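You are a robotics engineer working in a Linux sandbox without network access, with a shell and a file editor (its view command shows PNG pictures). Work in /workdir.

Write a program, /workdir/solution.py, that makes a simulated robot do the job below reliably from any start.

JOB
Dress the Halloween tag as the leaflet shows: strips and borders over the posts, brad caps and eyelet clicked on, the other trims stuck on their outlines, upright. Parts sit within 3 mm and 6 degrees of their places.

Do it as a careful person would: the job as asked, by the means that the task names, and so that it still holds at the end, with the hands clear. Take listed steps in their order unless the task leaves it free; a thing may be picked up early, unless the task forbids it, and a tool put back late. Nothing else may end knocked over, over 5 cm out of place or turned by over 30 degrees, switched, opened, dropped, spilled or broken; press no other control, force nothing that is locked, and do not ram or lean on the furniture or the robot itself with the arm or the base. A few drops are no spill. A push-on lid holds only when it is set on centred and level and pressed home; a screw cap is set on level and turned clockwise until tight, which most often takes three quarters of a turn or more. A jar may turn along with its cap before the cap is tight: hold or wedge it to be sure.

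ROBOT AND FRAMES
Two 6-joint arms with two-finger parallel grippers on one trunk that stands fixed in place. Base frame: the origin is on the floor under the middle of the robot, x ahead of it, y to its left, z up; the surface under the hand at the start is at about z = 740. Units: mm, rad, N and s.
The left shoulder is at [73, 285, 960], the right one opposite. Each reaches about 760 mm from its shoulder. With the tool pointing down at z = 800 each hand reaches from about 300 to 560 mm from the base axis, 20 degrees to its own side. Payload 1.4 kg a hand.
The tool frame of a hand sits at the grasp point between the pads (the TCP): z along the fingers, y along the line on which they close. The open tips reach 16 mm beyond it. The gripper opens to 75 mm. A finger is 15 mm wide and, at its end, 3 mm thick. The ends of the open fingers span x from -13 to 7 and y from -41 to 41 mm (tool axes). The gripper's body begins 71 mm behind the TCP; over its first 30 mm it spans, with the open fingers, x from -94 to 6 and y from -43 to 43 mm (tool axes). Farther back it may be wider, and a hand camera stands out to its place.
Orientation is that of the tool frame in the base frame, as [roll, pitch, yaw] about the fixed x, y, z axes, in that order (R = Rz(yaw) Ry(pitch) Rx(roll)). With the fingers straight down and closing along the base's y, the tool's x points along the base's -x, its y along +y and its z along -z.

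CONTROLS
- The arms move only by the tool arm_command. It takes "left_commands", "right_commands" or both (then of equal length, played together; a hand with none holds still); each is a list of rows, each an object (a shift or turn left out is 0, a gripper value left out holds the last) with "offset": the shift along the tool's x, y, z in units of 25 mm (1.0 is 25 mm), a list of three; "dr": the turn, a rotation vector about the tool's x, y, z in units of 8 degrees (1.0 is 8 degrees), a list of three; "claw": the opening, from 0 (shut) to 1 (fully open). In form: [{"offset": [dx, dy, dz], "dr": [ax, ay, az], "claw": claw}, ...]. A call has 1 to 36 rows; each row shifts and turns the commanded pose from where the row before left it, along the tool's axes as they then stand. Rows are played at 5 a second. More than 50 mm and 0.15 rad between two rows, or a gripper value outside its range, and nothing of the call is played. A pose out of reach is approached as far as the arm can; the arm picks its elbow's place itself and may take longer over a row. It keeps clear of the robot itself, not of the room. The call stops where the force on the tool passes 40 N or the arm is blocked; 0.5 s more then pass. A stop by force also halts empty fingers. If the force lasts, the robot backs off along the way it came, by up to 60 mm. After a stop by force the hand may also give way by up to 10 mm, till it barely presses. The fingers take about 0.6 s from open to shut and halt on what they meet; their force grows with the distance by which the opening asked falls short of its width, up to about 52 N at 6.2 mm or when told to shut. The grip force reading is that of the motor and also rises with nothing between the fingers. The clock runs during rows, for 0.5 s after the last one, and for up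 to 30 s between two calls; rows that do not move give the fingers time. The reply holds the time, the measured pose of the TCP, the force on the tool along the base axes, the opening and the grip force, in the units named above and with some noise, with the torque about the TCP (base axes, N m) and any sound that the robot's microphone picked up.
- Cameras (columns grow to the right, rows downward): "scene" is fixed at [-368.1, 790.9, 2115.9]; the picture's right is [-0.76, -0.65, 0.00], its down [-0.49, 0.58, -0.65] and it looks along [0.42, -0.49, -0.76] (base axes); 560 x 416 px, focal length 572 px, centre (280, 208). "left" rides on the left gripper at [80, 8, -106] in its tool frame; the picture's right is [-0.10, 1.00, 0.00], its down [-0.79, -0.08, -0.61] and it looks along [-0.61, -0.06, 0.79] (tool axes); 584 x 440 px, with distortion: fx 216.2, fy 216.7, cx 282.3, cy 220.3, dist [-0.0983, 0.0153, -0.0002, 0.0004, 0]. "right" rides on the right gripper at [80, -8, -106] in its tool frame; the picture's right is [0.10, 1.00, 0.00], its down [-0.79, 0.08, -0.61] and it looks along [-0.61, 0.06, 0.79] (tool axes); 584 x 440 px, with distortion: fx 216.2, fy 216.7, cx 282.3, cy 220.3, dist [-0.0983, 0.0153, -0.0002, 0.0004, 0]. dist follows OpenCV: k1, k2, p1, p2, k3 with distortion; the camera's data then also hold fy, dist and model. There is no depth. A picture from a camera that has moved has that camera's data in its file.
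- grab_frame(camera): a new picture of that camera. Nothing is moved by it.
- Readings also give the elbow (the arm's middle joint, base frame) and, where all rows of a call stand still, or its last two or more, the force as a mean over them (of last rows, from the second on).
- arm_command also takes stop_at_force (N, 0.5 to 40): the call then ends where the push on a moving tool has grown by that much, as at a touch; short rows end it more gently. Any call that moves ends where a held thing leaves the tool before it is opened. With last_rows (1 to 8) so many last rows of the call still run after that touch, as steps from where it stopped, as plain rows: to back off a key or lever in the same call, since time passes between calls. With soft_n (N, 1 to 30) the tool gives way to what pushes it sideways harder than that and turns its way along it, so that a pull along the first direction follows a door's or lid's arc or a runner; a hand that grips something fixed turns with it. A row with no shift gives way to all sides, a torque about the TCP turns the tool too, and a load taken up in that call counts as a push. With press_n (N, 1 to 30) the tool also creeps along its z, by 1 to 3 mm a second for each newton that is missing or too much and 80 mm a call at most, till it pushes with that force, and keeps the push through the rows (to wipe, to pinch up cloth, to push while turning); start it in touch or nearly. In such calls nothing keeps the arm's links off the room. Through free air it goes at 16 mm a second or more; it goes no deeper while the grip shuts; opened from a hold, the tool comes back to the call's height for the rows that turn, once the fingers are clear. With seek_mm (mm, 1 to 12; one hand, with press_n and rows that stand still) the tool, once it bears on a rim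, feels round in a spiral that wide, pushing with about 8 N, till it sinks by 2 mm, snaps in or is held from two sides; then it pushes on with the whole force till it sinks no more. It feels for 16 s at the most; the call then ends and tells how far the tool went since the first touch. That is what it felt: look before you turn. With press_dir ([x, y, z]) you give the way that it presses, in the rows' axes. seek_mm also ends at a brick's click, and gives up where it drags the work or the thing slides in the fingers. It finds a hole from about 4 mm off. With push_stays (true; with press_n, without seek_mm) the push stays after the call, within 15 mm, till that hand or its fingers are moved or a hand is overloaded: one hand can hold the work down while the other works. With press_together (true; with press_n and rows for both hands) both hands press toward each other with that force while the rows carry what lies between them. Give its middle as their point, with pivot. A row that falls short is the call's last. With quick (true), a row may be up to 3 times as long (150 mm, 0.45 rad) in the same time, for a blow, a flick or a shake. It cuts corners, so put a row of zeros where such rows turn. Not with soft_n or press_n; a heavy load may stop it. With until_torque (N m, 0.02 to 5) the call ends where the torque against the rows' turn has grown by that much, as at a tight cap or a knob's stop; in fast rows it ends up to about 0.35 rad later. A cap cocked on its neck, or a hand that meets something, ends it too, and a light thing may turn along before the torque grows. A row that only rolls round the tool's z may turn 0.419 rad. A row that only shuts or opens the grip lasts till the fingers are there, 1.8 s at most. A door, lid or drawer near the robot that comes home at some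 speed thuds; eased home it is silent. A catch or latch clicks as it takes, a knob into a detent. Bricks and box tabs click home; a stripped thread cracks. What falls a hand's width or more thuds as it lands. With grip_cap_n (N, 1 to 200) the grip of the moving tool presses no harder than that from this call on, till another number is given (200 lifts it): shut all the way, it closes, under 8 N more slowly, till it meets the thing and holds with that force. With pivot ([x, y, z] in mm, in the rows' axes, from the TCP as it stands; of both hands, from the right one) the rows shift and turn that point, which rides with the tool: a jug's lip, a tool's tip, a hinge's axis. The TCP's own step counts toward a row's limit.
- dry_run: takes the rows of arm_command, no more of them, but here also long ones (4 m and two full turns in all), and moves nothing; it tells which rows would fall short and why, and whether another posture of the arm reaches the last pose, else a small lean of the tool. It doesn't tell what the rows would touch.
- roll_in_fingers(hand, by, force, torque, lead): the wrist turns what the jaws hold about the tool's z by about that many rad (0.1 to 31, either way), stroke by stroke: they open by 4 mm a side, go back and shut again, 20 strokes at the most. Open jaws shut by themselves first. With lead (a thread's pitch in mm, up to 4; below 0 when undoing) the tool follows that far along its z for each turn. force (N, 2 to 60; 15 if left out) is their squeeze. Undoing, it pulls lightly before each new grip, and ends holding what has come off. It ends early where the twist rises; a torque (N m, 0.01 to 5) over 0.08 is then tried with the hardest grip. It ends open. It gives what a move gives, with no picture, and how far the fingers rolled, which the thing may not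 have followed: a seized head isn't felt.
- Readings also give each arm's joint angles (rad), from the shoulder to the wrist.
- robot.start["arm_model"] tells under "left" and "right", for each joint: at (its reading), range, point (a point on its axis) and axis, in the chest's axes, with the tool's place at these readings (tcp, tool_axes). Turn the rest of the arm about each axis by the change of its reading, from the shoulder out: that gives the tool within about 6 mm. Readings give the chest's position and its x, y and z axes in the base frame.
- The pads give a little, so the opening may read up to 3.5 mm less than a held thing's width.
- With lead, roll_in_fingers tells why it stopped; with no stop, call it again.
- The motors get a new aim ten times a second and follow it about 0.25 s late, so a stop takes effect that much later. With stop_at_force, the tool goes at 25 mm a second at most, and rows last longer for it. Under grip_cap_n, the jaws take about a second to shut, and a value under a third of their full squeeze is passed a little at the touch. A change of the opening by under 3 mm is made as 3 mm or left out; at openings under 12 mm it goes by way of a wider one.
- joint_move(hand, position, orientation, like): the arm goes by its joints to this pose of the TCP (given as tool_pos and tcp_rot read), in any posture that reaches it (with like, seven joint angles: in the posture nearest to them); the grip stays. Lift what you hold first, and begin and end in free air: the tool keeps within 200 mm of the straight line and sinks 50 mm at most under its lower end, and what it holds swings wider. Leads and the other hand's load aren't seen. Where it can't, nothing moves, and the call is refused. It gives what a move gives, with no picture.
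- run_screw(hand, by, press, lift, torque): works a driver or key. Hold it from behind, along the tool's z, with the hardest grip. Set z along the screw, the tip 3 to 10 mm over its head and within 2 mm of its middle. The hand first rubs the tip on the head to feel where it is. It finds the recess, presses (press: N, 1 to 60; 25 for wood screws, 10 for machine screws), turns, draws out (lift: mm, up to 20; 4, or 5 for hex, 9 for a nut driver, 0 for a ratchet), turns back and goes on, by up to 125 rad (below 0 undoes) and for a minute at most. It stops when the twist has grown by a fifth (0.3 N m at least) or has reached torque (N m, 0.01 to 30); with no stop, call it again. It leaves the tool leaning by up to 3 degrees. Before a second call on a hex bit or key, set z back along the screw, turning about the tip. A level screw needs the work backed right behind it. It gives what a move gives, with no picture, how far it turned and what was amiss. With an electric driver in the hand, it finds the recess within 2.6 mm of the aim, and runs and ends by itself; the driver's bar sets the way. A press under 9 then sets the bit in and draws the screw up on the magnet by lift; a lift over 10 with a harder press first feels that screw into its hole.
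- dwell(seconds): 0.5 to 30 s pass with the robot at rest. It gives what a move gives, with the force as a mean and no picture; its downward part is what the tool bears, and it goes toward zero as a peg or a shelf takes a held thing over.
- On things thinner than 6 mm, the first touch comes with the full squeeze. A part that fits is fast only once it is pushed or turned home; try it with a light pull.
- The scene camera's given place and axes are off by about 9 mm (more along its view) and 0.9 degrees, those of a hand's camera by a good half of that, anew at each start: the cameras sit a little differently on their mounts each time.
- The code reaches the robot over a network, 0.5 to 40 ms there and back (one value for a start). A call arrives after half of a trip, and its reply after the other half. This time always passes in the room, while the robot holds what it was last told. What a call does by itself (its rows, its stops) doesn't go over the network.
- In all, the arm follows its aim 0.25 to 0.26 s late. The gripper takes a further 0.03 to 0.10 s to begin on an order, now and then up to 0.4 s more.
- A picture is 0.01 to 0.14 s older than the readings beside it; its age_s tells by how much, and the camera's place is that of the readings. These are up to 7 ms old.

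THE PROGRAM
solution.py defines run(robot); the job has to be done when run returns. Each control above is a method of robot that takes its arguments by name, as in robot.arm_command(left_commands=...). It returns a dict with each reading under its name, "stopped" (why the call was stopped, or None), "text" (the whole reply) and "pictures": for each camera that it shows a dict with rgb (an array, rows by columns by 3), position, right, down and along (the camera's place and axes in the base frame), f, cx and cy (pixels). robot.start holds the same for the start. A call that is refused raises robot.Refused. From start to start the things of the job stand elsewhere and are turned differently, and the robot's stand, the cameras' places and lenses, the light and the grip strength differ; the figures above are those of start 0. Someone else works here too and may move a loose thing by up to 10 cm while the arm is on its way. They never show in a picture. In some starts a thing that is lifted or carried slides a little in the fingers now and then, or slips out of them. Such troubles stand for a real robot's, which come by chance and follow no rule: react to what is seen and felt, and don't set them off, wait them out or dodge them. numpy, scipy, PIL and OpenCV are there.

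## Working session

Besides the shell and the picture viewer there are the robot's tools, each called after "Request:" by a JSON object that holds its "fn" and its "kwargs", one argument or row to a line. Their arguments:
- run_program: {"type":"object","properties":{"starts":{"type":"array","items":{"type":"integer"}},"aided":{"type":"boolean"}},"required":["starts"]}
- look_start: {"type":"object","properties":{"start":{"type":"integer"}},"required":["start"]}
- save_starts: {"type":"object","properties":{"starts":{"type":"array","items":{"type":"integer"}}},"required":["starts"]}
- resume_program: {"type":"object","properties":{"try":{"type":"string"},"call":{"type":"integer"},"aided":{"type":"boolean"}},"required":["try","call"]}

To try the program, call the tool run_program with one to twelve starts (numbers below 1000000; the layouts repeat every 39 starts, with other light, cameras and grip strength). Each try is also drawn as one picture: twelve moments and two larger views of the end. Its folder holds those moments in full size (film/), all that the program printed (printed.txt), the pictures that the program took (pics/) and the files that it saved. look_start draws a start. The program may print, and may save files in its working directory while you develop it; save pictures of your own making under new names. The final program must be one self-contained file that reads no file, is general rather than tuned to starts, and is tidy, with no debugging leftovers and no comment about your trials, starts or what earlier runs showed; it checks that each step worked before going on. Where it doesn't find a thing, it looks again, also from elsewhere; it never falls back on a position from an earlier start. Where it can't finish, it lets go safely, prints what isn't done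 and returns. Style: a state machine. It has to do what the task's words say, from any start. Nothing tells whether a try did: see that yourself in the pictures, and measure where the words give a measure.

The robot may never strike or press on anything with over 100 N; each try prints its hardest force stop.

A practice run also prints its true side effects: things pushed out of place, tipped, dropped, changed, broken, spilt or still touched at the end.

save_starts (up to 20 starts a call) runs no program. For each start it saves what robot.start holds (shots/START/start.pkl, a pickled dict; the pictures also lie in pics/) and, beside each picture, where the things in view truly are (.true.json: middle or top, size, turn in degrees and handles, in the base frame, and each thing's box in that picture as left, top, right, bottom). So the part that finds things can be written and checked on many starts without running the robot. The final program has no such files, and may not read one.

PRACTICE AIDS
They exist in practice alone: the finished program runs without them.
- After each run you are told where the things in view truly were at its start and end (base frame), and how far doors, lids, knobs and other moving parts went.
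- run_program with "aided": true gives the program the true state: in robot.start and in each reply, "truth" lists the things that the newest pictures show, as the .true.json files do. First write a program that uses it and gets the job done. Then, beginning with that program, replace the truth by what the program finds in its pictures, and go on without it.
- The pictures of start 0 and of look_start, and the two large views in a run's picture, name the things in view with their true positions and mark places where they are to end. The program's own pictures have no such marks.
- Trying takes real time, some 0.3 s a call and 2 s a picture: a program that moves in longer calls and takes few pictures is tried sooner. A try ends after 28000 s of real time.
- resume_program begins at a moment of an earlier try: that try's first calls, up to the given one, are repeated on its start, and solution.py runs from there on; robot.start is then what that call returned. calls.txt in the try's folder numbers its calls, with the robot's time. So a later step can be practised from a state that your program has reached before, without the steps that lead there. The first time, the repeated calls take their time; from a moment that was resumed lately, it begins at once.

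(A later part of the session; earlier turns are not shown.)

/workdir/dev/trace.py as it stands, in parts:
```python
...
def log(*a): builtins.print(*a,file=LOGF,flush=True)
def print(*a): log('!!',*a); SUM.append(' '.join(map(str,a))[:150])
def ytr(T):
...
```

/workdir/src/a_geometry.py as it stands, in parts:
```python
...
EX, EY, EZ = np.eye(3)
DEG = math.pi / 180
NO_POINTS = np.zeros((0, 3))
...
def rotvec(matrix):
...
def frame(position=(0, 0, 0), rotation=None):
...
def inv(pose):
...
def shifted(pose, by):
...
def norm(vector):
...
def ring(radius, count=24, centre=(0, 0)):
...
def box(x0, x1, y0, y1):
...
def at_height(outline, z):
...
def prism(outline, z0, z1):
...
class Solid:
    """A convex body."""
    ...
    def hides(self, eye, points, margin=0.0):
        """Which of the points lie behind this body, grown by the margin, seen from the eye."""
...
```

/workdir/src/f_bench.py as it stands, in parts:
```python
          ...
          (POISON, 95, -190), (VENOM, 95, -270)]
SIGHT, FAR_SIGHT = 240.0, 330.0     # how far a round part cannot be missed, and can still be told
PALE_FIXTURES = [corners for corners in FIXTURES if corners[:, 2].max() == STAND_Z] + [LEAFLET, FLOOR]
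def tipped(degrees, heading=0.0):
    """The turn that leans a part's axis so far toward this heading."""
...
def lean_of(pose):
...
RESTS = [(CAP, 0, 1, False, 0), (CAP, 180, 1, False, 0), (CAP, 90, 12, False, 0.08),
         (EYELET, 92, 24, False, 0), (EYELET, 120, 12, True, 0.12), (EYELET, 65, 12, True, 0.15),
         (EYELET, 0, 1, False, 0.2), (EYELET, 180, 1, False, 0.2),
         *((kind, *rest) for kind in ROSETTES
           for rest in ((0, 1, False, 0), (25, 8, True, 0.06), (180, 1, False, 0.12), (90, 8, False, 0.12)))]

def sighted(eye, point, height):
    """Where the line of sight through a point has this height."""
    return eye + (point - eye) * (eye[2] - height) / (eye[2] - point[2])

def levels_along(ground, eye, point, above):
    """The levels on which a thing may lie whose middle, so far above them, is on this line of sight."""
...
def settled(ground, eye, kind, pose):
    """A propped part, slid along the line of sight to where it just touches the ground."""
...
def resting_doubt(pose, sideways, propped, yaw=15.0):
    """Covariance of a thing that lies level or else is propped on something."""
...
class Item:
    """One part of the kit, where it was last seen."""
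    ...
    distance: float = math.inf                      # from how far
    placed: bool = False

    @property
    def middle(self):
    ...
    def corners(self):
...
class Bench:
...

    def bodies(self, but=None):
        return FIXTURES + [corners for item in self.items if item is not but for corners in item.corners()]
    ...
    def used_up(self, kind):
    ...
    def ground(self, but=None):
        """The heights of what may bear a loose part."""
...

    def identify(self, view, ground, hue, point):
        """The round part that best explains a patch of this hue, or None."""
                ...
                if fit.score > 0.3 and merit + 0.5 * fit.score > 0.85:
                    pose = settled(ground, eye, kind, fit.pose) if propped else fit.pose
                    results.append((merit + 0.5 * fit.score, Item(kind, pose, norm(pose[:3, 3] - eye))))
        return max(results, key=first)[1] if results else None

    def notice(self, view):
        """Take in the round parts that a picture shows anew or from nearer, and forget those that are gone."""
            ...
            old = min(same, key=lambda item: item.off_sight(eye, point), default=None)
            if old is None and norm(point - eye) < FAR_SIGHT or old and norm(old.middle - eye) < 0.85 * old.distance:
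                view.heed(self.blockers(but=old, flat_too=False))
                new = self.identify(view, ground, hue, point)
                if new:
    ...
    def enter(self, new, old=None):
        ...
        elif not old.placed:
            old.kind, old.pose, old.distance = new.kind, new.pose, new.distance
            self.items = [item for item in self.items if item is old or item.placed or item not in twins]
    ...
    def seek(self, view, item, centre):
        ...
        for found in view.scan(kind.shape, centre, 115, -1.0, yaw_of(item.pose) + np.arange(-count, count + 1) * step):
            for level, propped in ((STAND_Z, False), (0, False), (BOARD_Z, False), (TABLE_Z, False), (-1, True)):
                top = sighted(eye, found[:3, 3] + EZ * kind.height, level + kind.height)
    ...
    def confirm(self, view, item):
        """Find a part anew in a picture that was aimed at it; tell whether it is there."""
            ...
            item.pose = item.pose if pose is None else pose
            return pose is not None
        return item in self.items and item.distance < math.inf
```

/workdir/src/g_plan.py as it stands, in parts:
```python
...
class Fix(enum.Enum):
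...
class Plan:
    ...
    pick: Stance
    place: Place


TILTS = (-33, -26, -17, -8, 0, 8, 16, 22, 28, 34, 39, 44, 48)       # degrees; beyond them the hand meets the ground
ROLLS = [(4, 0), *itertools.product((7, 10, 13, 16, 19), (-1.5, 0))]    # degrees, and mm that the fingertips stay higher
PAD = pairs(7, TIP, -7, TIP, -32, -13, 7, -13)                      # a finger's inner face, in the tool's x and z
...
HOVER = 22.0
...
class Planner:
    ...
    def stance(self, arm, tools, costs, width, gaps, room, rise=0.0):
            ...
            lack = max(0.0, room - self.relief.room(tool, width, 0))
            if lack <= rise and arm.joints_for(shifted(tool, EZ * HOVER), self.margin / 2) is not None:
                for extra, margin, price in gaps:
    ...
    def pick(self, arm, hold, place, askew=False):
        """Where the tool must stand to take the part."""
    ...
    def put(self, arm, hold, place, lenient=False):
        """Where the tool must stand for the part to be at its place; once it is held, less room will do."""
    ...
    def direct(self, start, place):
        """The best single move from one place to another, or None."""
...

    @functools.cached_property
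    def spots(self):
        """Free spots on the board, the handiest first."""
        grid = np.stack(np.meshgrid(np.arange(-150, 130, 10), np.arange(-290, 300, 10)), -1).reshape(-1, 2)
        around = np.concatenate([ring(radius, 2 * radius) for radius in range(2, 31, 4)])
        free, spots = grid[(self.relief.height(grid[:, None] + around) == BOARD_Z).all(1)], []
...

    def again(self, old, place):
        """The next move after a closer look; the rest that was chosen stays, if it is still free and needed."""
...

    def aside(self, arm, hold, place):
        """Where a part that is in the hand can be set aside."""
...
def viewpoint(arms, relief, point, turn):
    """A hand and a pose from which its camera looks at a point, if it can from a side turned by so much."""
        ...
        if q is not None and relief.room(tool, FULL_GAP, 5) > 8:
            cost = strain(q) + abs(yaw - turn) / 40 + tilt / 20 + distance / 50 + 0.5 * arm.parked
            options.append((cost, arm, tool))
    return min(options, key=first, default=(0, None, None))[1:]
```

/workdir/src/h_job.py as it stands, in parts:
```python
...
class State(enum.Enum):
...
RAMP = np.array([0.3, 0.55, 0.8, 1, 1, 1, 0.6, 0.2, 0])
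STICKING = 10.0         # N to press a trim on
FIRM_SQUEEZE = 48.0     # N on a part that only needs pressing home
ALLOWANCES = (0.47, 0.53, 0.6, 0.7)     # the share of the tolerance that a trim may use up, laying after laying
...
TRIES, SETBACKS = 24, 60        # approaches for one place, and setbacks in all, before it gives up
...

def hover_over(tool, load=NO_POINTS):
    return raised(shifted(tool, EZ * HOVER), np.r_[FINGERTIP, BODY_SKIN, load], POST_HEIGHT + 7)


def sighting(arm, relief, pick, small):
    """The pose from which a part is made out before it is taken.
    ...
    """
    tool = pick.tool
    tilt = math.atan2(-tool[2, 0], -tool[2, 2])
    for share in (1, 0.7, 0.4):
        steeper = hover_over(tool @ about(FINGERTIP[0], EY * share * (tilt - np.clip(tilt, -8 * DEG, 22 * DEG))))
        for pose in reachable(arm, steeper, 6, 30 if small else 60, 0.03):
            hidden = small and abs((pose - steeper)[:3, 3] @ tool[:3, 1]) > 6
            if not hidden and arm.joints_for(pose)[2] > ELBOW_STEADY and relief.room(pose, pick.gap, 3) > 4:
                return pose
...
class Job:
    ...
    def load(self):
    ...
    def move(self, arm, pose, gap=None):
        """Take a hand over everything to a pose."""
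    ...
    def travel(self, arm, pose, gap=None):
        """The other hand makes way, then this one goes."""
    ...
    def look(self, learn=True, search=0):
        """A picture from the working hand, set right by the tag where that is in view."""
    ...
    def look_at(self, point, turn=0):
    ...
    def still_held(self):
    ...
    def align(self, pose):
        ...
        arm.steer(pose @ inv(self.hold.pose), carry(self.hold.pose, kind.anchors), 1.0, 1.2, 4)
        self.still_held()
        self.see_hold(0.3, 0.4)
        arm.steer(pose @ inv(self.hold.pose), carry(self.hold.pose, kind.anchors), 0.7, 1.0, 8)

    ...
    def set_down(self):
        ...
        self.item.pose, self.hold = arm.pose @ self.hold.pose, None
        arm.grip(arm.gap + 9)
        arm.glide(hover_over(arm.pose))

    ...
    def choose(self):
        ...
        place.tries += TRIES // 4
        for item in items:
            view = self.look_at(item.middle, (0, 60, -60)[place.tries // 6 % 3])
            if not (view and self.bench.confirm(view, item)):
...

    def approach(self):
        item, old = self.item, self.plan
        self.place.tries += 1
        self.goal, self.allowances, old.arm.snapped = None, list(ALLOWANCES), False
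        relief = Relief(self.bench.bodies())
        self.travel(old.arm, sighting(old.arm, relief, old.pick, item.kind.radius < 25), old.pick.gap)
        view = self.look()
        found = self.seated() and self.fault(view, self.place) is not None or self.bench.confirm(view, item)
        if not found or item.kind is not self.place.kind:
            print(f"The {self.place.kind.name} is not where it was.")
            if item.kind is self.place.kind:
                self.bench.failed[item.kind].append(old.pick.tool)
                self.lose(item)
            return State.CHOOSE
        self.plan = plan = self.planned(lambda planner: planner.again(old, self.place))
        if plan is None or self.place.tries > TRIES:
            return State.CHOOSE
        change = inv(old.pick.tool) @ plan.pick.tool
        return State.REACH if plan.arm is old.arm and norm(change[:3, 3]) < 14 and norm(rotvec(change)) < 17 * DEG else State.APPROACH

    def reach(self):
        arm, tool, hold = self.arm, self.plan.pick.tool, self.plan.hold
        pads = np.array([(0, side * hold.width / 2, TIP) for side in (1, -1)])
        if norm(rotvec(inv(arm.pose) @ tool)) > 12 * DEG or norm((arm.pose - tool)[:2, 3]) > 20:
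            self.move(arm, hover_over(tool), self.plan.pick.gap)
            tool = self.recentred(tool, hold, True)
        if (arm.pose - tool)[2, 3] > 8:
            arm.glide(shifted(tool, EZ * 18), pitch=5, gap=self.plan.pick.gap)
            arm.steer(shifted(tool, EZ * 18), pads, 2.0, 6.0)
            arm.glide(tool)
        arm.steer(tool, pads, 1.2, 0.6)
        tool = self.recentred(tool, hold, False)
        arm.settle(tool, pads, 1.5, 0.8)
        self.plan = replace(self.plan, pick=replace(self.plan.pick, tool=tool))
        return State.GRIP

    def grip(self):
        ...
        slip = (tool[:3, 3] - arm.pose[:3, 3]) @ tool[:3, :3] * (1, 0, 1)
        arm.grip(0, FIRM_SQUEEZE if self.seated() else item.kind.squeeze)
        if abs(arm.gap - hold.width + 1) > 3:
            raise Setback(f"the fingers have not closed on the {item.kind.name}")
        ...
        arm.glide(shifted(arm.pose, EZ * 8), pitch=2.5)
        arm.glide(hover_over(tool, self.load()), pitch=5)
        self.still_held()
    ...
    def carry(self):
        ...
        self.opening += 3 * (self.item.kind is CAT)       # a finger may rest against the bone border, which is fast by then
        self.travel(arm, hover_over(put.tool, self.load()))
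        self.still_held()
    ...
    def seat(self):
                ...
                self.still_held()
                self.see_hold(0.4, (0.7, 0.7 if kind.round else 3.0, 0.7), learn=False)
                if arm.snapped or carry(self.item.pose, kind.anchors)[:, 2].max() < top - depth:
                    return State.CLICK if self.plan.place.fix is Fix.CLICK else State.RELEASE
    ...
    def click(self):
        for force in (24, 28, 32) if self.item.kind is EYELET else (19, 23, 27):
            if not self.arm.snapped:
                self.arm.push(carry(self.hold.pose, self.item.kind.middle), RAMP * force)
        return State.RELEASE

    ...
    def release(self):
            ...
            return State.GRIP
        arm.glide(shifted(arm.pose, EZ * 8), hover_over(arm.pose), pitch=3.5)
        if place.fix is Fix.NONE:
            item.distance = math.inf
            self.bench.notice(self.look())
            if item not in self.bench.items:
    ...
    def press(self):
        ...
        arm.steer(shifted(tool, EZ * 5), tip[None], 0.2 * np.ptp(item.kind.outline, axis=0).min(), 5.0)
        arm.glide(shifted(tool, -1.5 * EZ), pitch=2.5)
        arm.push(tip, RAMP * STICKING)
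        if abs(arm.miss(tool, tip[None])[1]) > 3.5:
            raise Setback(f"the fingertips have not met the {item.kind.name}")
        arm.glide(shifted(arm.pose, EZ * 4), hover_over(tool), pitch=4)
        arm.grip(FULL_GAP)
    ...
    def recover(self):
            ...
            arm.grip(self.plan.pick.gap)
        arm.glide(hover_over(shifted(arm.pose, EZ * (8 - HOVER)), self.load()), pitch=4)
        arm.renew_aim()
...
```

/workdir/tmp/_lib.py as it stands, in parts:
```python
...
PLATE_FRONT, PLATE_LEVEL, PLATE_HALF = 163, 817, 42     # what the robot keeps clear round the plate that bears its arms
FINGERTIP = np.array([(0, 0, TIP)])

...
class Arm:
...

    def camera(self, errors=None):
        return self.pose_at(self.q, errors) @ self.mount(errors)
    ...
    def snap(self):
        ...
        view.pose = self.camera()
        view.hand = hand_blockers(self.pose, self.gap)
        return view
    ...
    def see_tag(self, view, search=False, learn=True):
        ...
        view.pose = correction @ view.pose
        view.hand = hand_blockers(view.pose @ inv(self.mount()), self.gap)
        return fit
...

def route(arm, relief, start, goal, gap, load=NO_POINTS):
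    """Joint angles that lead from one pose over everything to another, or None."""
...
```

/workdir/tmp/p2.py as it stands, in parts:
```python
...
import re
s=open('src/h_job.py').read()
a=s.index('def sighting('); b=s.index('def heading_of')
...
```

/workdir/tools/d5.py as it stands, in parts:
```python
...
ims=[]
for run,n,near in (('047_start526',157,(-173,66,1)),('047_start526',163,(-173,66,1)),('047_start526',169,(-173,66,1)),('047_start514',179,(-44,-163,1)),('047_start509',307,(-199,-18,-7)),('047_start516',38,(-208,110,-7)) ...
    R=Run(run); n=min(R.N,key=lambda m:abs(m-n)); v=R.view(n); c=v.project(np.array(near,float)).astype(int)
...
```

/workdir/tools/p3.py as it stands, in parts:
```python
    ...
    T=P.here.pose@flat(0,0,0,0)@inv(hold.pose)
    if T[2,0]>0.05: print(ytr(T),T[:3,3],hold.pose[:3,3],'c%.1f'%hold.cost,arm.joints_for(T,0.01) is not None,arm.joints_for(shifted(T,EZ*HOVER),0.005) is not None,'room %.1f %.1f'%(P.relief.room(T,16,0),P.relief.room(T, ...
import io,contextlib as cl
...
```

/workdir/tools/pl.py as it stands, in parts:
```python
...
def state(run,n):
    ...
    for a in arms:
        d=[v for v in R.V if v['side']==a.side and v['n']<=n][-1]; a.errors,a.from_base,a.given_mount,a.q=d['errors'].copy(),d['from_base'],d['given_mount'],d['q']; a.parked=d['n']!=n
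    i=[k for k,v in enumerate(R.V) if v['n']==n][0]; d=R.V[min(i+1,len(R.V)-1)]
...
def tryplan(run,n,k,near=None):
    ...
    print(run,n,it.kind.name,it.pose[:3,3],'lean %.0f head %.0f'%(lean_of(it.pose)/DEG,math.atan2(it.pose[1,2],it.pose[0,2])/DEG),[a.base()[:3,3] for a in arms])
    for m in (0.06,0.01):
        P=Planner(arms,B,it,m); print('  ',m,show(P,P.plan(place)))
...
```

```bash
cd /workdir && cat tools/ed.py && cat > dev/e15.py <<'E'
from ed import sub
# ---- vision: the hole of an inverted cap
sub('c','''    @functools.cached_property
    def board_hue(self):''','''    def hollow(self, pose):
        """How much darker than the face round it a cap's hole looks, if its underside has about this pose."""
        centres = np.mgrid[-2:2.1:0.5, -2:2.1:0.5].reshape(2, -1, 1).transpose(1, 2, 0)
        hole, face = (self.sample(self.project(carry(pose, at_height(centres + ring(radius, 16), 0))))[..., :2].mean(-1)
                      for radius in (2.4, 4.2))
        return np.percentile(np.log((np.maximum(face, 0) + 12) / (np.maximum(hole, 0) + 12)), 20, axis=1).max()

    @functools.cached_property
    def board_hue(self):''')
# ---- the plate
sub('d','''FINGERTIP = np.array([(0, 0, TIP)])''','''PLATE = Solid(prism(box(-200, PLATE_FRONT, -380, 380), 800, 850))   # the plate itself, which hides what lies close to it
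FINGERTIP = np.array([(0, 0, TIP)])''')
sub('d','''    def camera(self, errors=None):''','''    def sees_past_plate(self, tool, point):
        """Whether the camera has a clear sight of a point when the tool has this pose."""
        eye, point = carry(inv(self.base()), np.array([(tool @ self.mount())[:3, 3], point]))
        return not PLATE.hides(eye, point[None], 12.0)[0]

    def blockers(self, tool):
        return hand_blockers(tool, self.gap) + [(PLATE, self.base())]

    def camera(self, errors=None):''')
sub('d','view.hand = hand_blockers(self.pose, self.gap)','view.hand = self.blockers(self.pose)')
sub('d','view.hand = hand_blockers(view.pose @ inv(self.mount()), self.gap)','view.hand = self.blockers(view.pose @ inv(self.mount()))')
sub('e','''def route(arm,''','''def within_reach(arm, pose):
    """A pose in the air, or if need be one a little beside it."""
    return next(reachable(arm, pose, 3, 16), pose)


def route(arm,''')
# ---- bench
sub('f','''SIGHT, FAR_SIGHT = 240.0, 330.0     # how far a round part cannot be missed, and can still be told''',
'''NEAR_SIGHT, SIGHT, FAR_SIGHT = 170.0, 240.0, 330.0     # how far a round part is seen well, cannot be missed, can still be told
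FULL_VOTE = 0.4''')
sub('f','''    placed: bool = False
''','''    placed: bool = False
    votes: dict = field(default_factory=dict)       # what speaks for each kind and lean that it may have
''')
a=open('src/f_bench.py').read(); i=a.index('    def identify('); j=a.index('    def notice(')
a=a[:i]+'''    def explanations(self, view, ground, hue, point):
        """For each kind and lean of round part that explains a patch of this hue: how well, and its pose."""
        eye, guesses, results = view.pose[:3, 3], [], {}
        pale = PALE_FIXTURES + [corners for item in self.items if not item.kind.round for corners in item.corners()]
        for level in levels_along(ground, eye, point, 7):
            portrait = Portrait(view, sighted(eye, point, level + 7), hue, pale)
            for kind, lean, count, propped, handicap in RESTS:
                if kind.hue == hue and portrait.share_seen > 0.85 and not self.used_up(kind):
                    turns = [tipped(lean, 2 * math.pi * k / count) for k in range(count)]
                    share, middle, turn = max(((*portrait.match(kind, turn), turn) for turn in turns), key=first)
                    middle = sighted(eye, middle, level + ((kind.middle - kind.corners) @ turn[2]).max())
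                    guesses.append((share - handicap, kind, lean, frame(middle - turn @ kind.middle, turn), propped))
        for merit, kind, lean, guess, propped in guesses:
            if merit > max(0.3, max(map(first, guesses)) - 0.3):
                fit = view.fit(kind.shape, guess, resting_doubt(guess, 2.0, propped), view.reach(guess, 2.0))
                pose = settled(ground, eye, kind, fit.pose) if propped else fit.pose
                merit += 0.5 * fit.score
                if (kind, lean) == (CAP, 180):
                    merit += 4 * np.clip(view.hollow(pose) - 0.12, -0.05, 0.12) * (fit.score > 0.35)
                if fit.score > 0.3 and merit > 0.85:
                    sunk = ground.over(carry(pose, 0.4 * kind.middle + 0.6 * kind.filling)) < 0
                    results[kind, lean] = max((merit - 0.15 * sunk, pose), results.get((kind, lean), (0,)), key=first)
        return results

    def identify(self, view, ground, hue, point, earlier):
        """The round part that best explains a patch, weighed with the votes of earlier pictures; or None."""
        eye, results = view.pose[:3, 3], self.explanations(view, ground, hue, point)
        if not results:
            return None
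        best, pose = max(results.values(), key=first)
        weight = min(1.0, (NEAR_SIGHT / norm(pose[:3, 3] - eye)) ** 2)
        votes = collections.Counter({rest: vote * 0.7 ** weight for rest, vote in earlier.items()})
        votes.update({rest: weight * max(0.0, FULL_VOTE + merit - best) for rest, (merit, _) in results.items()})
        kind, _ = rest = max(results, key=votes.get)
        return Item(kind, results[rest][1], norm(results[rest][1][:3, 3] - eye), votes=votes)

'''+a[j:]
open('src/f_bench.py','w').write(a)
sub('f','''old and norm(old.middle - eye) < 0.85 * old.distance:''','''old and not old.placed and norm(old.middle - eye) < old.distance:''')
sub('f','new = self.identify(view, ground, hue, point)','new = self.identify(view, ground, hue, point, old.votes if old else {})')
sub('f','old.kind, old.pose, old.distance = new.kind, new.pose, new.distance','old.kind, old.pose, old.distance, old.votes = new.kind, new.pose, new.distance, new.votes')
sub('f','''    def bodies(self, but=None):''','''    def alike(self, kind):
        """The loose parts that one of this kind may have been taken for."""
        return [item for item in self.items if kind.round and item.kind.round and item.kind.hue == kind.hue and not item.placed]

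    def bodies(self, but=None):''')
sub('f','''            for level, propped in ((STAND_Z, False), (0, False), (BOARD_Z, False), (TABLE_Z, False), (-1, True)):''',
'''            for level, propped in FLAT_RESTS + ON_POSTS * (kind.tips < 0 and abs(found[1, 3]) < 80):''')
sub('f','''                    pose = settled(ground, eye, kind, fit.pose) if propped else fit.pose
                    results.append((fit.count * fit.score * (0.8 if propped else 1.0), pose))''',
'''                    pose = settled(ground, eye, kind, fit.pose) if propped and kind.radius < 50 else fit.pose
                    results.append((fit.count * fit.score * (0.85 if propped else 1.0), pose))''')
sub('f','''

def sighted(''','''# The levels on which a flat part may rest, and whether it is propped.
FLAT_RESTS = [(STAND_Z, False), (0, False), (BOARD_Z, False), (TABLE_Z, False), (-1, True)]
ON_POSTS = [(6, True), (POST_HEIGHT, True)]


def sighted(''')
# ---- planner
sub('g','''    place: Place


TILTS = (-33, -26, -17, -8, 0,''','''    place: Place
    sighted: bool = False   # it was made after a close look at the part


TILTS = (-33, -26, -17, -8, 0,''')
sub('g','''            if lack <= rise and arm.joints_for(shifted(tool, EZ * HOVER), self.margin / 2) is not None:''',
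'''            if lack <= rise and any(True for _ in reachable(arm, shifted(tool, EZ * HOVER), 5, 11, self.margin / 2)):''')
sub('g','''        around = np.concatenate([ring(radius, 2 * radius) for radius in range(2, 31, 4)])''',
'''        around = np.concatenate([ring(radius, 2 * radius) for radius in range(2, 51 if self.kind is CAT else 31, 4)])''')
a=open('src/g_plan.py').read(); i=a.index('    def again('); j=a.index('    def aside(')
a=a[:i]+'''    def again(self, old):
        """A move to the same end as the old one, after a closer look, if that is still free."""
        free = old.place.fix is not Fix.NONE or self.relief.over(carry(old.place.pose, self.kind.filling), 5) > -1
        return self.direct(self.here, old.place) if free else None

'''+a[j:]
open('src/g_plan.py','w').write(a)
sub('g','''distance / 50 + 0.5 * arm.parked
''','''distance / 50 + 0.5 * arm.parked
            cost += 5 * (not arm.sees_past_plate(tool, point))
''')
# ---- job
sub('h','''def hover_over(tool, load=NO_POINTS):
    return raised(shifted(tool, EZ * HOVER), np.r_[FINGERTIP, BODY_SKIN, load], POST_HEIGHT + 7)


def sighting(arm, relief, pick, small):''','''def hover_over(arm, tool, load=NO_POINTS):
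    return within_reach(arm, raised(shifted(tool, EZ * HOVER), np.r_[FINGERTIP, BODY_SKIN, load], POST_HEIGHT + 7))


def sighting(arm, relief, pick, item):''')
sub('h','''    tool = pick.tool
    tilt =''','''    tool, small = pick.tool, item.kind.radius < 25
    tilt =''')
sub('h','steeper = hover_over(tool @ about','steeper = hover_over(arm, tool @ about')
sub('h','''@ tool[:3, 1]) > 6
''','''@ tool[:3, 1]) > 6 or not arm.sees_past_plate(pose, item.middle)
''')
sub('h','''                return pose
    return hover_over(tool)
''','''                return pose
    pose = hover_over(arm, tool)
    beside = None if arm.sees_past_plate(pose, item.middle) else viewpoint([arm], relief, item.middle, 0)[1]
    return pose if beside is None else beside
''')
sub('h','''        arm.grip(arm.gap + 9)
        arm.glide(hover_over(arm.pose))''','''        arm.grip(arm.gap + 9)
        arm.glide(hover_over(arm, arm.pose))''')
sub('h','''        for item in items:
            view = self.look_at(item.middle, (0, 60, -60)[place.tries // 6 % 3])''','''        for item in items or self.bench.alike(place.kind):
            item.votes = {}
            view = self.look_at(item.middle, (0, 60, -60)[place.tries // 6 % 3])''')
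a=open('src/h_job.py').read(); i=a.index('    def approach('); j=a.index('        arm.steer(tool, pads, 1.2, 0.6)')
a=a[:i]+'''    def approach(self):
        item, old, place, before = self.item, self.plan, self.place, self.item.pose
        place.tries += 1
        self.goal, self.allowances, old.arm.snapped = None, list(ALLOWANCES), False
        self.travel(old.arm, sighting(old.arm, Relief(self.bench.bodies()), old.pick, item), old.pick.gap)
        view = self.look()
        found = self.seated() and self.fault(view, place) is not None or self.bench.confirm(view, item)
        if not found or item.kind is not place.kind:
            print(f"The {place.kind.name} is not where it was.")
            if item.kind is place.kind:
                self.bench.failed[item.kind].append(old.pick.tool)
                self.lose(item)
            return State.CHOOSE
        if place.fix is Fix.POSTS and abs(carry(item.pose, item.kind.anchors) - carry(place.pose, item.kind.anchors)).max() < 1.5:
            self.tick_off()
            return State.CHOOSE
        unmoved = norm((item.pose - before)[:3, 3]) < 15 and item.pose[:3, 2] @ before[:3, 2] > 0.9
        plan = unmoved and self.planned(lambda planner: planner.again(old)) or self.planned(lambda planner: planner.plan(place))
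        if plan is None or place.tries > TRIES:
            return State.CHOOSE
        self.plan, change = replace(plan, sighted=True), inv(old.pick.tool) @ plan.pick.tool
        settled_on = unmoved and old.sighted or norm(change[:3, 3]) < 14 and norm(rotvec(change)) < 17 * DEG
        return State.REACH if plan.arm is old.arm and settled_on else State.APPROACH

    def reach(self):
        arm, tool, hold = self.arm, self.plan.pick.tool, self.plan.hold
        pads = np.array([(0, side * hold.width / 2, TIP) for side in (1, -1)])
        if norm(rotvec(inv(arm.pose) @ tool)) > 12 * DEG or norm((arm.pose - tool)[:2, 3]) > 20:
            self.move(arm, hover_over(arm, tool), self.plan.pick.gap)
            tool = self.recentred(tool, hold, True)
        if (arm.pose - tool)[2, 3] > 8:
            above = within_reach(arm, shifted(tool, EZ * 18))
            arm.glide(above, pitch=5, gap=self.plan.pick.gap)
            arm.steer(above, pads, 2.0, 6.0)
            arm.glide(tool)
'''+a[j:]
open('src/h_job.py','w').write(a)
sub('h','''        arm.grip(0, FIRM_SQUEEZE if self.seated() else item.kind.squeeze)
''','''        item.votes = {}
        arm.grip(0, FIRM_SQUEEZE if self.seated() else item.kind.squeeze)
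''')
sub('h','arm.glide(hover_over(tool, self.load()), pitch=5)','arm.glide(hover_over(arm, tool, self.load()), pitch=5)')
sub('h','self.travel(arm, hover_over(put.tool, self.load()))','self.travel(arm, hover_over(arm, put.tool, self.load()))')
sub('h','''                self.see_hold(0.4, (0.7, 0.7 if kind.round else 3.0, 0.7), learn=False)
                if arm.snapped or carry(''','''                sure = self.see_hold(0.4, (0.7, 0.7 if kind.round else 3.0, 0.7), learn=False) or kind.round
                if arm.snapped or sure and carry(''')
sub('h','''        for force in (24, 28, 32) if self.item.kind is EYELET else (19, 23, 27):
            if not self.arm.snapped:
                self.arm.push(carry(self.hold.pose, self.item.kind.middle), RAMP * force)
        return State.RELEASE''','''        arm, start, middle = self.arm, self.arm.pose, carry(self.hold.pose, self.item.kind.middle)
        arm.grip(0, FIRM_SQUEEZE)
        with contextlib.suppress(Setback):      # after a stop the part is let go where it stands, lest it lift the tag
            for force in (24, 28, 32) if self.item.kind is EYELET else (19, 23, 27):
                if not arm.snapped and arm.miss(start, middle[None])[0] < 2.7:
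                    arm.push(middle, RAMP * force)
        return State.RELEASE''')
sub('h','''        self.still_held()
        if place.fix is not Fix.GLUE:
            arm.play([arm.q])''','''        if place.fix is not Fix.CLICK:
            self.still_held()
        if place.fix is not Fix.GLUE:
            arm.play([arm.q])''')
sub('h','''arm.glide(shifted(arm.pose, EZ * 8), hover_over(arm.pose), pitch=3.5)
        if place.fix is Fix.NONE:
            item.distance = math.inf
''','''arm.glide(shifted(arm.pose, EZ * 8), hover_over(arm, arm.pose), pitch=3.5)
        if place.fix is Fix.NONE:
            item.distance, item.votes = math.inf, {(item.kind, round(lean_of(place.pose) / DEG)): FULL_VOTE}
''')
sub('h','''        arm.glide(shifted(tool, -1.5 * EZ), pitch=2.5)
        arm.push(tip, RAMP * STICKING)
        if abs(arm.miss(tool, tip[None])[1]) > 3.5:
            raise Setback(f"the fingertips have not met the {item.kind.name}")
        arm.glide(shifted(arm.pose, EZ * 4), hover_over(tool), pitch=4)''','''        for slack in (3.5, 3.5, 5.0):
            arm.glide(shifted(tool, -1.5 * EZ), pitch=2.5)
            arm.push(tip, RAMP * STICKING)
            if arm.miss(tool, tip[None])[1] < slack:
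                break
        else:
            raise Setback(f"the fingertips have not met the {item.kind.name}")
        arm.glide(shifted(arm.pose, EZ * 4), hover_over(arm, tool), pitch=4)''')
sub('h','arm.glide(hover_over(shifted(arm.pose, EZ * (8 - HOVER)), self.load()), pitch=4)','arm.glide(hover_over(arm, shifted(arm.pose, EZ * (8 - HOVER)), self.load()), pitch=4)')
E
PYTHONPATH=tools python dev/e15.py && grep -n "hover_over(" src/*.py | grep -v "hover_over(arm"; grep -n "def at_height" -A5 src/a_geometry.py; grep -n "def carry" -A4 src/a_geometry.py
```

```text
def sub(f,a,b,n=1):
    f={'a':'a_geometry','b':'b_kit','c':'c_vision','d':'d_arm','e':'e_room','f':'f_bench','g':'g_plan','h':'h_job'}.get(f) and '/workdir/src/%s.py'%{'a':'a_geometry','b':'b_kit','c':'c_vision','d':'d_arm','e':'e_room','f':'f_bench','g':'g_plan','h':'h_job'}[f] or f
    s=open(f).read(); assert s.count(a)==n,(f,a,s.count(a)); open(f,'w').write(s.replace(a,b))
136:def at_height(outline, z):
137-    return np.c_[outline, np.full(len(outline), float(z))]
138-
139-
140-def prism(outline, z0, z1):
141-    return np.r_[at_height(outline, z0), at_height(outline, z1)]
59:def carry(pose, points):
60-    return np.asarray(points, float) @ pose[:3, :3].T + pose[:3, 3]
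61-
62-
63-def shifted(pose, by):
```

```bash
cd /workdir && cat > dev/e16.py <<'E'
from ed import sub
sub('c','''        centres = np.mgrid[-2:2.1:0.5, -2:2.1:0.5].reshape(2, -1, 1).transpose(1, 2, 0)
        hole, face = (self.sample(self.project(carry(pose, at_height(centres + ring(radius, 16), 0))))[..., :2].mean(-1)
                      for radius in (2.4, 4.2))
        return np.percentile(np.log((np.maximum(face, 0) + 12) / (np.maximum(hole, 0) + 12)), 20, axis=1).max()
''','''        centres = np.mgrid[-2:2.1:0.5, -2:2.1:0.5, 0:1].reshape(3, -1).T[:, None]
        rings = (self.project(carry(pose, centres + at_height(ring(radius, 16), 0))) for radius in (2.4, 4.2))
        hole, face = (np.log(np.maximum(self.sample(pixels)[..., :2].mean(-1), 0) + 12) for pixels in rings)
        return np.percentile(face - hole, 20, axis=1).max()
''')
E
PYTHONPATH=tools python dev/e16.py; cd tools; cat > d7.py <<'E'
from rp import *
import re,os
for d in sorted(glob.glob('/workdir/runs/04[0-7]*')):
    if not os.path.exists(d+'/moves.pkl'): continue
    M=pickle.load(open(d+'/moves.pkl','rb')); L=open(d+'/trace.txt').read().splitlines(); kind=None
    heard={int(l.split()[1]) for l in L if l.startswith('   call') and 'snap' in l}
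    for i,l in enumerate(L):
        m=re.match(r'\[(\d+) .*?\] (\w+) ?(.*)',l)
        if not m: continue
        if m.group(2)=='APPROACH': kind=m.group(3).split()[0]
        if m.group(2)=='SEAT': goal=m.group(3)[-22:]
        if m.group(2)=='CLICK':
            n=int(m.group(1)); P=[x for x in M if x['state']=='click' and n<=x['n']<n+3]
            if not P or (kind!='eyelet' and len(P)==1): continue
            sg=-1 if P[0]['side']=='left' else 1; a=carry(links(sg,P[0]['q0'])[0],(0,0,12))
            print(d[-12:],kind,goal,' | '.join('%.1f,%.1f%s'%(norm((carry(links(sg,x['q1'])[0],(0,0,12))-a)[:2]),(carry(links(sg,x['q1'])[0],(0,0,12))-a)[2],' SNAP'*(x['n']+1 in heard)) for x in P))
E
python d7.py
```

```text
040_start390 eyelet  -0.1] 30/46/1 open 29 0.9,-2.7 SNAP
041_start432 brad    6.] 30/49/0 open 27 2.8,-1.8 | 3.5,-2.0 | 3.6,-7.8
042_start473 eyelet -0.1] -30/46/1 open 29 0.7,-1.2 SNAP
042_start478 brad     6.] 45/0/0 open 27 4.0,-4.4 | 5.9,-4.4 | 5.7,-4.9
042_start478 eyelet  -0.1] 45/49/0 open 25 1.2,-2.1 SNAP
042_start486 eyelet  -0.1] 45/48/0 open 25 2.5,-3.2 | 3.0,-3.4 | 3.3,-5.3
042_start486 eyelet  -0.1] 60/43/0 open 25 0.6,-0.4 | 1.0,0.2 | 1.3,-3.0
042_start489 brad    6.] 30/16/0 open 27 2.7,-5.6 | 3.3,-6.0 | 4.3,-6.4
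042_start489 eyelet  -0.1] 90/48/0 open 25 0.2,0.3 | 0.6,-1.2 SNAP
042_start495 eyelet -0.1] 30/47/-1 open 25 0.5,-2.5 SNAP
042_start499 eyelet  -0.1] 45/48/0 open 25 1.1,-3.6 SNAP
046_start473 eyelet -0.1] -75/50/0 open 25 1.6,-0.9 SNAP
046_start483 brad .  6.] -60/0/0 open 27 0.5,-0.4 | 0.8,-0.4 | 1.1,-0.0
046_start483 brad .  6.] -60/0/0 open 27 0.8,0.2 | 0.9,1.7 | 0.6,-0.1
046_start483 brad .  6.] -60/0/0 open 27 0.4,0.5 | 0.5,-0.1 | 0.6,-0.4
046_start483 brad .  6.] -60/0/0 open 27 0.9,-0.3 | 0.8,-0.2 | 1.8,-0.4
046_start483 brad .  6.] -60/0/0 open 27 0.7,-0.4 | 0.7,-0.3 | 0.9,-2.5
046_start483 brad .  6.] -60/0/0 open 27 0.7,0.1 | 0.7,0.0 | 1.0,0.9
046_start483 brad .  6.] -60/0/0 open 27 0.7,-0.1 | 0.6,-0.0 | 1.0,-0.0
046_start486 eyelet -0.1] 90/49/-1 open 25 0.1,-1.9 SNAP
047_start509 eyelet   1. ] 45/49/1 open 25 0.2,-0.3 | 2.6,-3.2
047_start516 eyelet  -0.1] 45/49/0 open 25 1.5,-3.0 SNAP
047_start518 eyelet   0.5] 45/48/0 open 25 0.9,-2.8 SNAP
047_start520 eyelet   1. ] 45/54/1 open 29 2.6,-4.9 SNAP
047_start524 brad    6.] 45/16/0 open 27 2.9,-2.3 | 7.0,-5.3 | 9.1,-7.0
047_start524 brad    6.] -75/8/0 open 27 3.4,-4.6 | 2.8,-5.7 | 3.3,-6.8
047_start524 eyelet   1.6] 45/51/0 open 25 1.2,-2.4 SNAP
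047_start525 eyelet  1.9] -45/49/1 open 25 1.5,-3.3 SNAP
047_start527 eyelet  0.6] -45/51/1 open 25 1.3,-2.1 SNAP
047_start530 brad    6.] 45/13/0 open 27 1.9,-2.9 | 2.1,-3.2 | 2.4,-3.0
```

```bash
cd /workdir && sed -i 's/arm.miss(start, middle\[None\])\[0\] < 2.7/arm.miss(start, middle[None])[0] < 2.5/' src/h_job.py && cd tools && cat > d8.py <<'E'
from pl import *
def seq(run,ns,near,votes=None):
    R=Run(run); B=None
    for n in ns:
        n=min(R.N,key=lambda m:abs(m-n)); v=R.view(n); v.hand.append((PLATE,v.d['from_base']@about_shoulder(-1 if v.d['side']=='left' else 1,*v.d['errors'][BASE])))
        if B is None:
            B=v.bench
            for i in B.items:
                if votes and norm(i.middle[:2]-near)<15: i.votes=votes
        for i in B.items:
            if norm(i.middle[:2]-near)<15: i.distance=math.inf
        t=time.time(); B.notice(v)
        print(run,n,[(i.kind.name,i.pose[:3,3].round(0),round(lean_of(i.pose)/DEG),{(k.name[:3],l):round(float(x),2) for (k,l),x in i.votes.items() if x>0.05}) for i in B.items if i.kind.round and norm(i.middle[:2]-near)<20],'%.1fs'%(time.time()-t))
seq('047_start514',[277,282,287,292],(-98,-107),{(CAP,90):FULL_VOTE})
seq('047_start524',[269,274,277,286],(-26,-133),{(CAP,90):FULL_VOTE})
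seq('047_start509',[299,307,310],(-198,-18))
seq('047_start514',[179],(-44,-163))
seq('047_start526',[532,535],(152,-283))
seq('047_start526',[157,163,169],(-173,66))
for run,n,k,near in (('047_start516',469,8,None),('047_start524',356,7,(-212,-171)),('047_start530',863,15,None),('047_start526',535,15,None),('047_start522',553,15,None)):
    R=Run(run); n=min(R.N,key=lambda m:abs(m-n)); t=time.time()
    try:
        arms,B,it,place,P=tryplan(run,n,k,near); plan=P.plan(place)
        if plan: s=sighting(plan.arm,Relief(B.bodies()),plan.pick,it); print('     sighting',s[:3,3],ytr(s),plan.arm.sees_past_plate(s,it.middle),'hover',hover_over(plan.arm,plan.pick.tool)[:3,3],'%.1fs'%(time.time()-t))
    except Exception as e: print(run,repr(e))
E
python d8.py
```

```text
047_start514 277 [('brad cap', array([ -98., -106.,    3.]), 90, {('bra', 90): 0.65, ('bra', 0): 0.4})] 0.5s
047_start514 282 [('brad cap', array([ -98., -107.,    3.]), 90, {('bra', 90): 0.86, ('bra', 0): 0.53})] 0.4s
047_start514 287 [('brad cap', array([ -99., -107.,    3.]), 90, {('bra', 90): 0.88, ('bra', 0): 0.77})] 0.2s
047_start514 292 [('brad cap', array([ -98., -107.,    3.]), 90, {('bra', 90): 1.02, ('bra', 0): 0.75})] 0.4s
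047_start524 269 [('brad cap', array([ -26., -133.,    3.]), 90, {('bra', 90): 0.57, ('bra', 0): 0.4})] 0.4s
047_start524 274 [('brad cap', array([ -26., -133.,    3.]), 90, {('bra', 90): 0.8, ('bra', 0): 0.58})] 0.3s
047_start524 277 [('brad cap', array([ -26., -133.,    3.]), 90, {('bra', 90): 0.89, ('bra', 0): 0.81})] 0.2s
047_start524 286 [('brad cap', array([ -25., -134.,    3.]), 90, {('bra', 90): 1.02, ('bra', 0): 0.97})] 0.3s
047_start509 299 [] 0.5s
047_start509 307 [('brad cap', array([-198.,  -17.,   -1.]), 180, {('bra', 0): 0.13, ('bra', 180): 0.4})] 0.2s
047_start509 310 [('brad cap', array([-199.,  -18.,   -1.]), 180, {('bra', 0): 0.09, ('bra', 180): 0.68})] 0.1s
047_start514 179 [('brad cap', array([ -45., -163.,   -5.]), 0, {('bra', 0): 0.4, ('bra', 90): 0.19})] 0.8s
047_start526 532 [('eyelet', array([ 150., -284.,    4.]), 92, {('eye', 92): 0.29})] 0.2s
047_start526 535 [('eyelet', array([ 150., -282.,    4.]), 92, {('eye', 92): 0.5})] 0.2s
047_start526 157 [('brad cap', array([-173.,   66.,   -5.]), 0, {})] 0.4s
047_start526 163 [('brad cap', array([-173.,   66.,   -5.]), 0, {})] 0.3s
047_start526 169 [('brad cap', array([-173.,   66.,   -5.]), 0, {})] 0.3s
047_start516 471 cat picture [-38.91 230.01   2.97] lean 0 head -175 [array([-549.18,   19.12, -757.38]), array([-511.  ,   13.49, -757.88])]
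   0.06 left c14.4 pick [-39.05 230.    19.27] 90/0/0 gap 68 q3 1.36 -> NONE [-100.  150.   -5.] lean 0 put 45/0/0 q3 1.43
   0.01 left c14.4 pick [-39.05 230.    19.27] 90/0/0 gap 68 q3 1.36 -> NONE [-100.  150.   -5.] lean 0 put 45/0/0 q3 1.43
     sighting [-39.05 230.    41.27] 90/0/0 True hover [-39.05 230.    41.27] 2.5s
047_start524 355 brad cap [-212.6  -170.79  -13.01] lean 0 head -120 [array([-356.12,  -86.01, -756.73]), array([-378.4 ,  -80.02, -753.89])]
   0.06 None
   0.01 right c4.3 pick [-214.   -170.79    5.72] 0/-17/0 gap 30 q3 2.20 -> CLICK [-100.  -50.    6.] lean 0 put 90/-17/0 q3 1.02
     sighting [-141.79 -202.69   68.96] 153/5/0 True hover [-211.55 -172.52   32.65] 0.9s
047_start530 863 eyelet [ -36.13 -137.34    4.26] lean 92 head -89 [array([-421.74,  -38.01, -757.87]), array([-427.15,  -30.84, -754.68])]
   0.06 right c12.8 pick [ -36.01 -143.84   11.33] 91/0/0 gap 32 q3 1.65 -> NONE [ -50.   -146.      4.27] lean 92 put 90/0/0 q3 1.74
   0.01 right c12.6 pick [ -36.01 -143.84   11.33] 91/0/0 gap 32 q3 1.65 -> NONE [ -96.   -100.      4.27] lean 92 put 0/0/0 q3 1.75
     sighting [ -36.01 -143.84   33.33] 91/0/0 True hover [ -36.01 -143.84   33.33] 2.9s
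047_start526 535 eyelet [ 149.82 -282.2     4.29] lean 92 head 162 [array([-356.07,   21.7 , -760.5 ]), array([-386.29,   14.79, -755.15])]
   0.06 right c12.6 pick [ 143.03 -279.98   12.19] -18/8/0 gap 32 q3 1.10 -> NONE [  52.   -203.46    4.27] lean 92 put -60/8/0 q3 1.74
   0.01 right c12.6 pick [ 143.03 -279.98   12.19] -18/8/0 gap 32 q3 1.10 -> NONE [  52.   -203.46    4.27] lean 92 put -60/8/0 q3 1.74
     sighting [ 143.03 -279.98   34.19] -18/8/0 True hover [ 143.03 -279.98   34.19] 1.3s
047_start522 ValueError('min() iterable argument is empty')
```

```bash
cd /workdir && sed -i 's|round(lean_of(place.pose) / DEG)): FULL_VOTE}|round(lean_of(place.pose) / DEG)): 2 * FULL_VOTE}|' src/h_job.py && cd tools && cat > d9.py <<'E'
from pl import *
for n in (858,863,867):
    R=Run('047_start530'); n=min(R.N,key=lambda m:abs(m-n))
    arms,B=state('047_start530',n); place=leaflet()[15]; it=B.loose(EYELET)[0]; P=Planner(arms,B,it,0.01); arm=arms[1]
    print(n,it.pose[:3,3],math.atan2(it.pose[1,2],it.pose[0,2])/DEG,lean_of(P.here.pose)/DEG,show(P,P.direct(P.here,place)))
    for hold in round_holds(EYELET,92,0,True,slants(place))[:6]:
        tools=P.here.pose@P.spins@inv(hold.pose); k=np.argmin(tools[:,2,2]); t=tools[k]
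        print('  ',round(hold.cost,1),t[:3,3],ytr(t),arm.joints_for(t,0.01),'room %.1f'%P.relief.room(t,hold.width,0),[round(P.relief.room(t,hold.width+e,m),1) for e,m,_ in PICK_GAPS],bool(P.pick(arm,hold,P.here)),bool(P.put(arm,hold,place)))
E
python d9.py
```

```text
859 [ -35.99 -137.79    4.27] -89.57231559529238 92.0 right c10.6 pick [ -35.88 -152.26   14.74] -90/-33/0 gap 32 q3 2.07 -> CLICK [104.   0.   0.] lean 0 put 45/49/0 q3 1.58
   4.4 [ -35.88 -152.34   13.03] -90/-33/0 [0.16 0.7  2.07 0.25 0.99 1.74] room -0.0 [np.float64(-0.0), np.float64(-0.0), np.float64(-0.0), np.float64(-0.0), np.float64(-0.0)] False False
   4.5 [ -35.89 -151.45   13.67] -90/-26/0 [0.2  0.66 2.06 0.31 1.11 1.78] room 2.3 [np.float64(2.3), np.float64(2.3), np.float64(2.3), np.float64(2.3), np.float64(2.3)] True False
   4.9 [ -35.89 -151.07   15.18] -90/-26/0 [0.2  0.65 2.05 0.31 1.11 1.78] room 3.8 [np.float64(3.8), np.float64(3.8), np.float64(3.8), np.float64(3.8), np.float64(3.8)] True False
   5.2 [ -35.88 -152.44   13.19] -90/-33/0 [0.16 0.7  2.07 0.25 0.99 1.74] room 0.1 [np.float64(0.1), np.float64(0.1), np.float64(0.1), np.float64(0.1), np.float64(0.1)] False True
   5.4 [ -35.88 -151.84   15.02] -90/-33/0 [0.16 0.69 2.07 0.25 0.99 1.74] room -1.1 [np.float64(-1.1), np.float64(-1.1), np.float64(-1.1), np.float64(-1.1), np.float64(-1.1)] False False
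   5.6 [ -35.89 -150.89   15.94] -90/-26/0 [0.2  0.65 2.05 0.31 1.11 1.78] room 4.6 [np.float64(4.6), np.float64(4.6), np.float64(4.6), np.float64(4.6), np.float64(4.6)] True False
863 [ -36.13 -137.34    4.26] -88.92029294023042 92.0 None
   4.4 [ -35.86 -151.88   13.02] -89/-33/0 [0.16 0.7  2.06 0.26 0.99 1.73] room -0.0 [np.float64(-0.0), np.float64(-0.0), np.float64(-0.0), np.float64(-0.0), np.float64(-0.0)] False False
   4.5 [ -35.88 -151.     13.66] -89/-26/0 [0.2  0.66 2.05 0.31 1.11 1.77] room 2.3 [np.float64(2.3), np.float64(2.3), np.float64(2.3), np.float64(2.3), np.float64(2.3)] True False
   4.9 [ -35.88 -150.62   15.18] -89/-26/0 [0.2  0.66 2.05 0.32 1.11 1.77] room 3.8 [np.float64(3.8), np.float64(3.8), np.float64(3.8), np.float64(3.8), np.float64(3.8)] True False
   5.2 [ -35.86 -151.99   13.19] -89/-33/0 [0.16 0.7  2.06 0.26 0.99 1.73] room 0.1 [np.float64(0.1), np.float64(0.1), np.float64(0.1), np.float64(0.1), np.float64(0.1)] False True
   5.4 [ -35.87 -151.39   15.01] -89/-33/0 [0.16 0.69 2.06 0.26 0.99 1.73] room -1.1 [np.float64(-1.1), np.float64(-1.1), np.float64(-1.1), np.float64(-1.1), np.float64(-1.1)] False False
   5.6 [ -35.89 -150.44   15.93] -89/-26/0 [0.2  0.65 2.04 0.32 1.11 1.77] room 4.6 [np.float64(4.6), np.float64(4.6), np.float64(4.6), np.float64(4.6), np.float64(4.6)] True False
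867 [ -36.02 -137.59    4.28] -88.24811861071237 92.0 right c10.6 pick [ -35.58 -152.05   14.75] -88/-33/0 gap 32 q3 2.05 -> CLICK [104.   0.   0.] lean 0 put 45/49/0 q3 1.58
   4.4 [ -35.58 -152.13   13.03] -88/-33/0 [0.16 0.71 2.05 0.27 0.99 1.71] room -0.0 [np.float64(-0.0), np.float64(-0.0), np.float64(-0.0), np.float64(-0.0), np.float64(-0.0)] False False
   4.5 [ -35.6  -151.24   13.67] -88/-26/0 [0.2  0.66 2.04 0.33 1.11 1.75] room 2.3 [np.float64(2.3), np.float64(2.3), np.float64(2.3), np.float64(2.3), np.float64(2.3)] True False
   4.9 [ -35.61 -150.87   15.19] -88/-26/0 [0.2  0.66 2.04 0.33 1.11 1.75] room 3.8 [np.float64(3.8), np.float64(3.8), np.float64(3.8), np.float64(3.8), np.float64(3.8)] True False
   5.2 [ -35.57 -152.23   13.2 ] -88/-33/0 [0.16 0.71 2.05 0.27 0.99 1.71] room 0.2 [np.float64(0.2), np.float64(0.2), np.float64(0.2), np.float64(0.2), np.float64(0.2)] False True
   5.4 [ -35.59 -151.63   15.03] -88/-33/0 [0.16 0.7  2.05 0.28 0.99 1.71] room 2.0 [np.float64(2.0), np.float64(2.0), np.float64(2.0), np.float64(2.0), np.float64(2.0)] True False
   5.6 [ -35.62 -150.68   15.95] -88/-26/0 [0.2  0.66 2.04 0.33 1.11 1.76] room 4.6 [np.float64(4.6), np.float64(4.6), np.float64(4.6), np.float64(4.6), np.float64(4.6)] True False
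```

```bash
cd /workdir && cat > dev/e17.py <<'E'
from ed import sub
sub('g','''    def __init__(self, arms, bench, item, margin=0.06):
        self.arms, self.item, self.kind, self.margin, self.failed = arms, item, item.kind, margin, bench.failed[item.kind]
''','''    def __init__(self, arms, bench, item, bold):
        self.arms, self.item, self.kind, self.failed = arms, item, item.kind, bench.failed[item.kind]
        self.margin, self.spare = (0.01, 0.0) if bold else (0.06, 0.8)      # rad to the joints' limits, mm under the hand
''')
sub('g','PICK_GAPS, 0.8 if self.kind.tips > 0 else 0.0)','PICK_GAPS, self.spare * (self.kind.tips > 0))')
sub('h','''if nothing, one that goes nearer to the joints' limits."""
        return next(filter(None, (ask(Planner(self.arms, self.bench, self.item, margin)) for margin in (0.06, 0.01))), None)''',
'''if nothing, then one that keeps smaller margins."""
        return next(filter(None, (ask(Planner(self.arms, self.bench, self.item, bold)) for bold in (False, True))), None)''')
E
PYTHONPATH=tools python dev/e17.py; cd tools; sed -i 's/for m in (0.06,0.01)/for m in (False,True)/' pl.py; sed -i 's/it,0.01)/it,True)/' d9.py; grep -n "Planner(" g1.py g5.py g7.py ../dev/x[45].py; python d9.py | grep -v "^  "; cat ../dev/x5.py
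```

```text
g1.py:29:                P=Planner(arms,B,it); plan=P.plan(place)
g5.py:9:        t=time.time(); P=Planner(arms,B,it,m); plan=P.plan(leaflet()[4])
g7.py:9:        t=time.time(); P=Planner(arms,B,it,m); plan=P.plan(leaflet()[-1])
859 [ -35.99 -137.79    4.27] -89.57231559529238 92.0 right c9.2 pick [ -35.88 -152.44   13.19] -90/-33/0 gap 32 q3 2.07 -> CLICK [104.   0.   0.] lean 0 put 45/49/0 q3 1.57
863 [ -36.13 -137.34    4.26] -88.92029294023042 92.0 right c9.1 pick [ -35.86 -151.99   13.19] -89/-33/0 gap 32 q3 2.06 -> CLICK [104.   0.   0.] lean 0 put 45/49/0 q3 1.57
867 [ -36.02 -137.59    4.28] -88.24811861071237 92.0 right c9.2 pick [ -35.57 -152.23   13.2 ] -88/-33/0 gap 32 q3 2.05 -> CLICK [104.   0.   0.] lean 0 put 45/49/0 q3 1.57

LIMIT=1300
def fake(job,keep):
    for p in job.places:
        if not any(k in p.kind.name for k in keep) and (p.fix is Fix.POSTS): job.bench.items.append(Item(p.kind,p.pose,0.0,True))
    job.places=[p for p in job.places if any(k in p.kind.name for k in keep)]
def setup(job,start):
    fake(job,('cap','eyelet')); job.places=[job.places[0],job.places[-1]]
_click=Job.click; WEAK=set()
def click(j):
    if j.place not in WEAK:
        WEAK.add(j.place); log('   weak click'); j.arm.push(carry(j.hold.pose,j.item.kind.middle),RAMP*(12 if j.item.kind is EYELET else 6)); return State.RELEASE
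    return _click(j)
Job.click=click
```

```bash
cd /workdir && cat > dev/x6.py <<'E'

LIMIT=1500
def setup(job,start):
    job.places=[p for p in job.places if p.fix is not Fix.GLUE or p.kind is CAT and start%39 in (9,4,16,25)]
E
cat src/*.py dev/trace.py dev/x6.py > solution.py && python -c "import solution"
```

```text
(no output)
```

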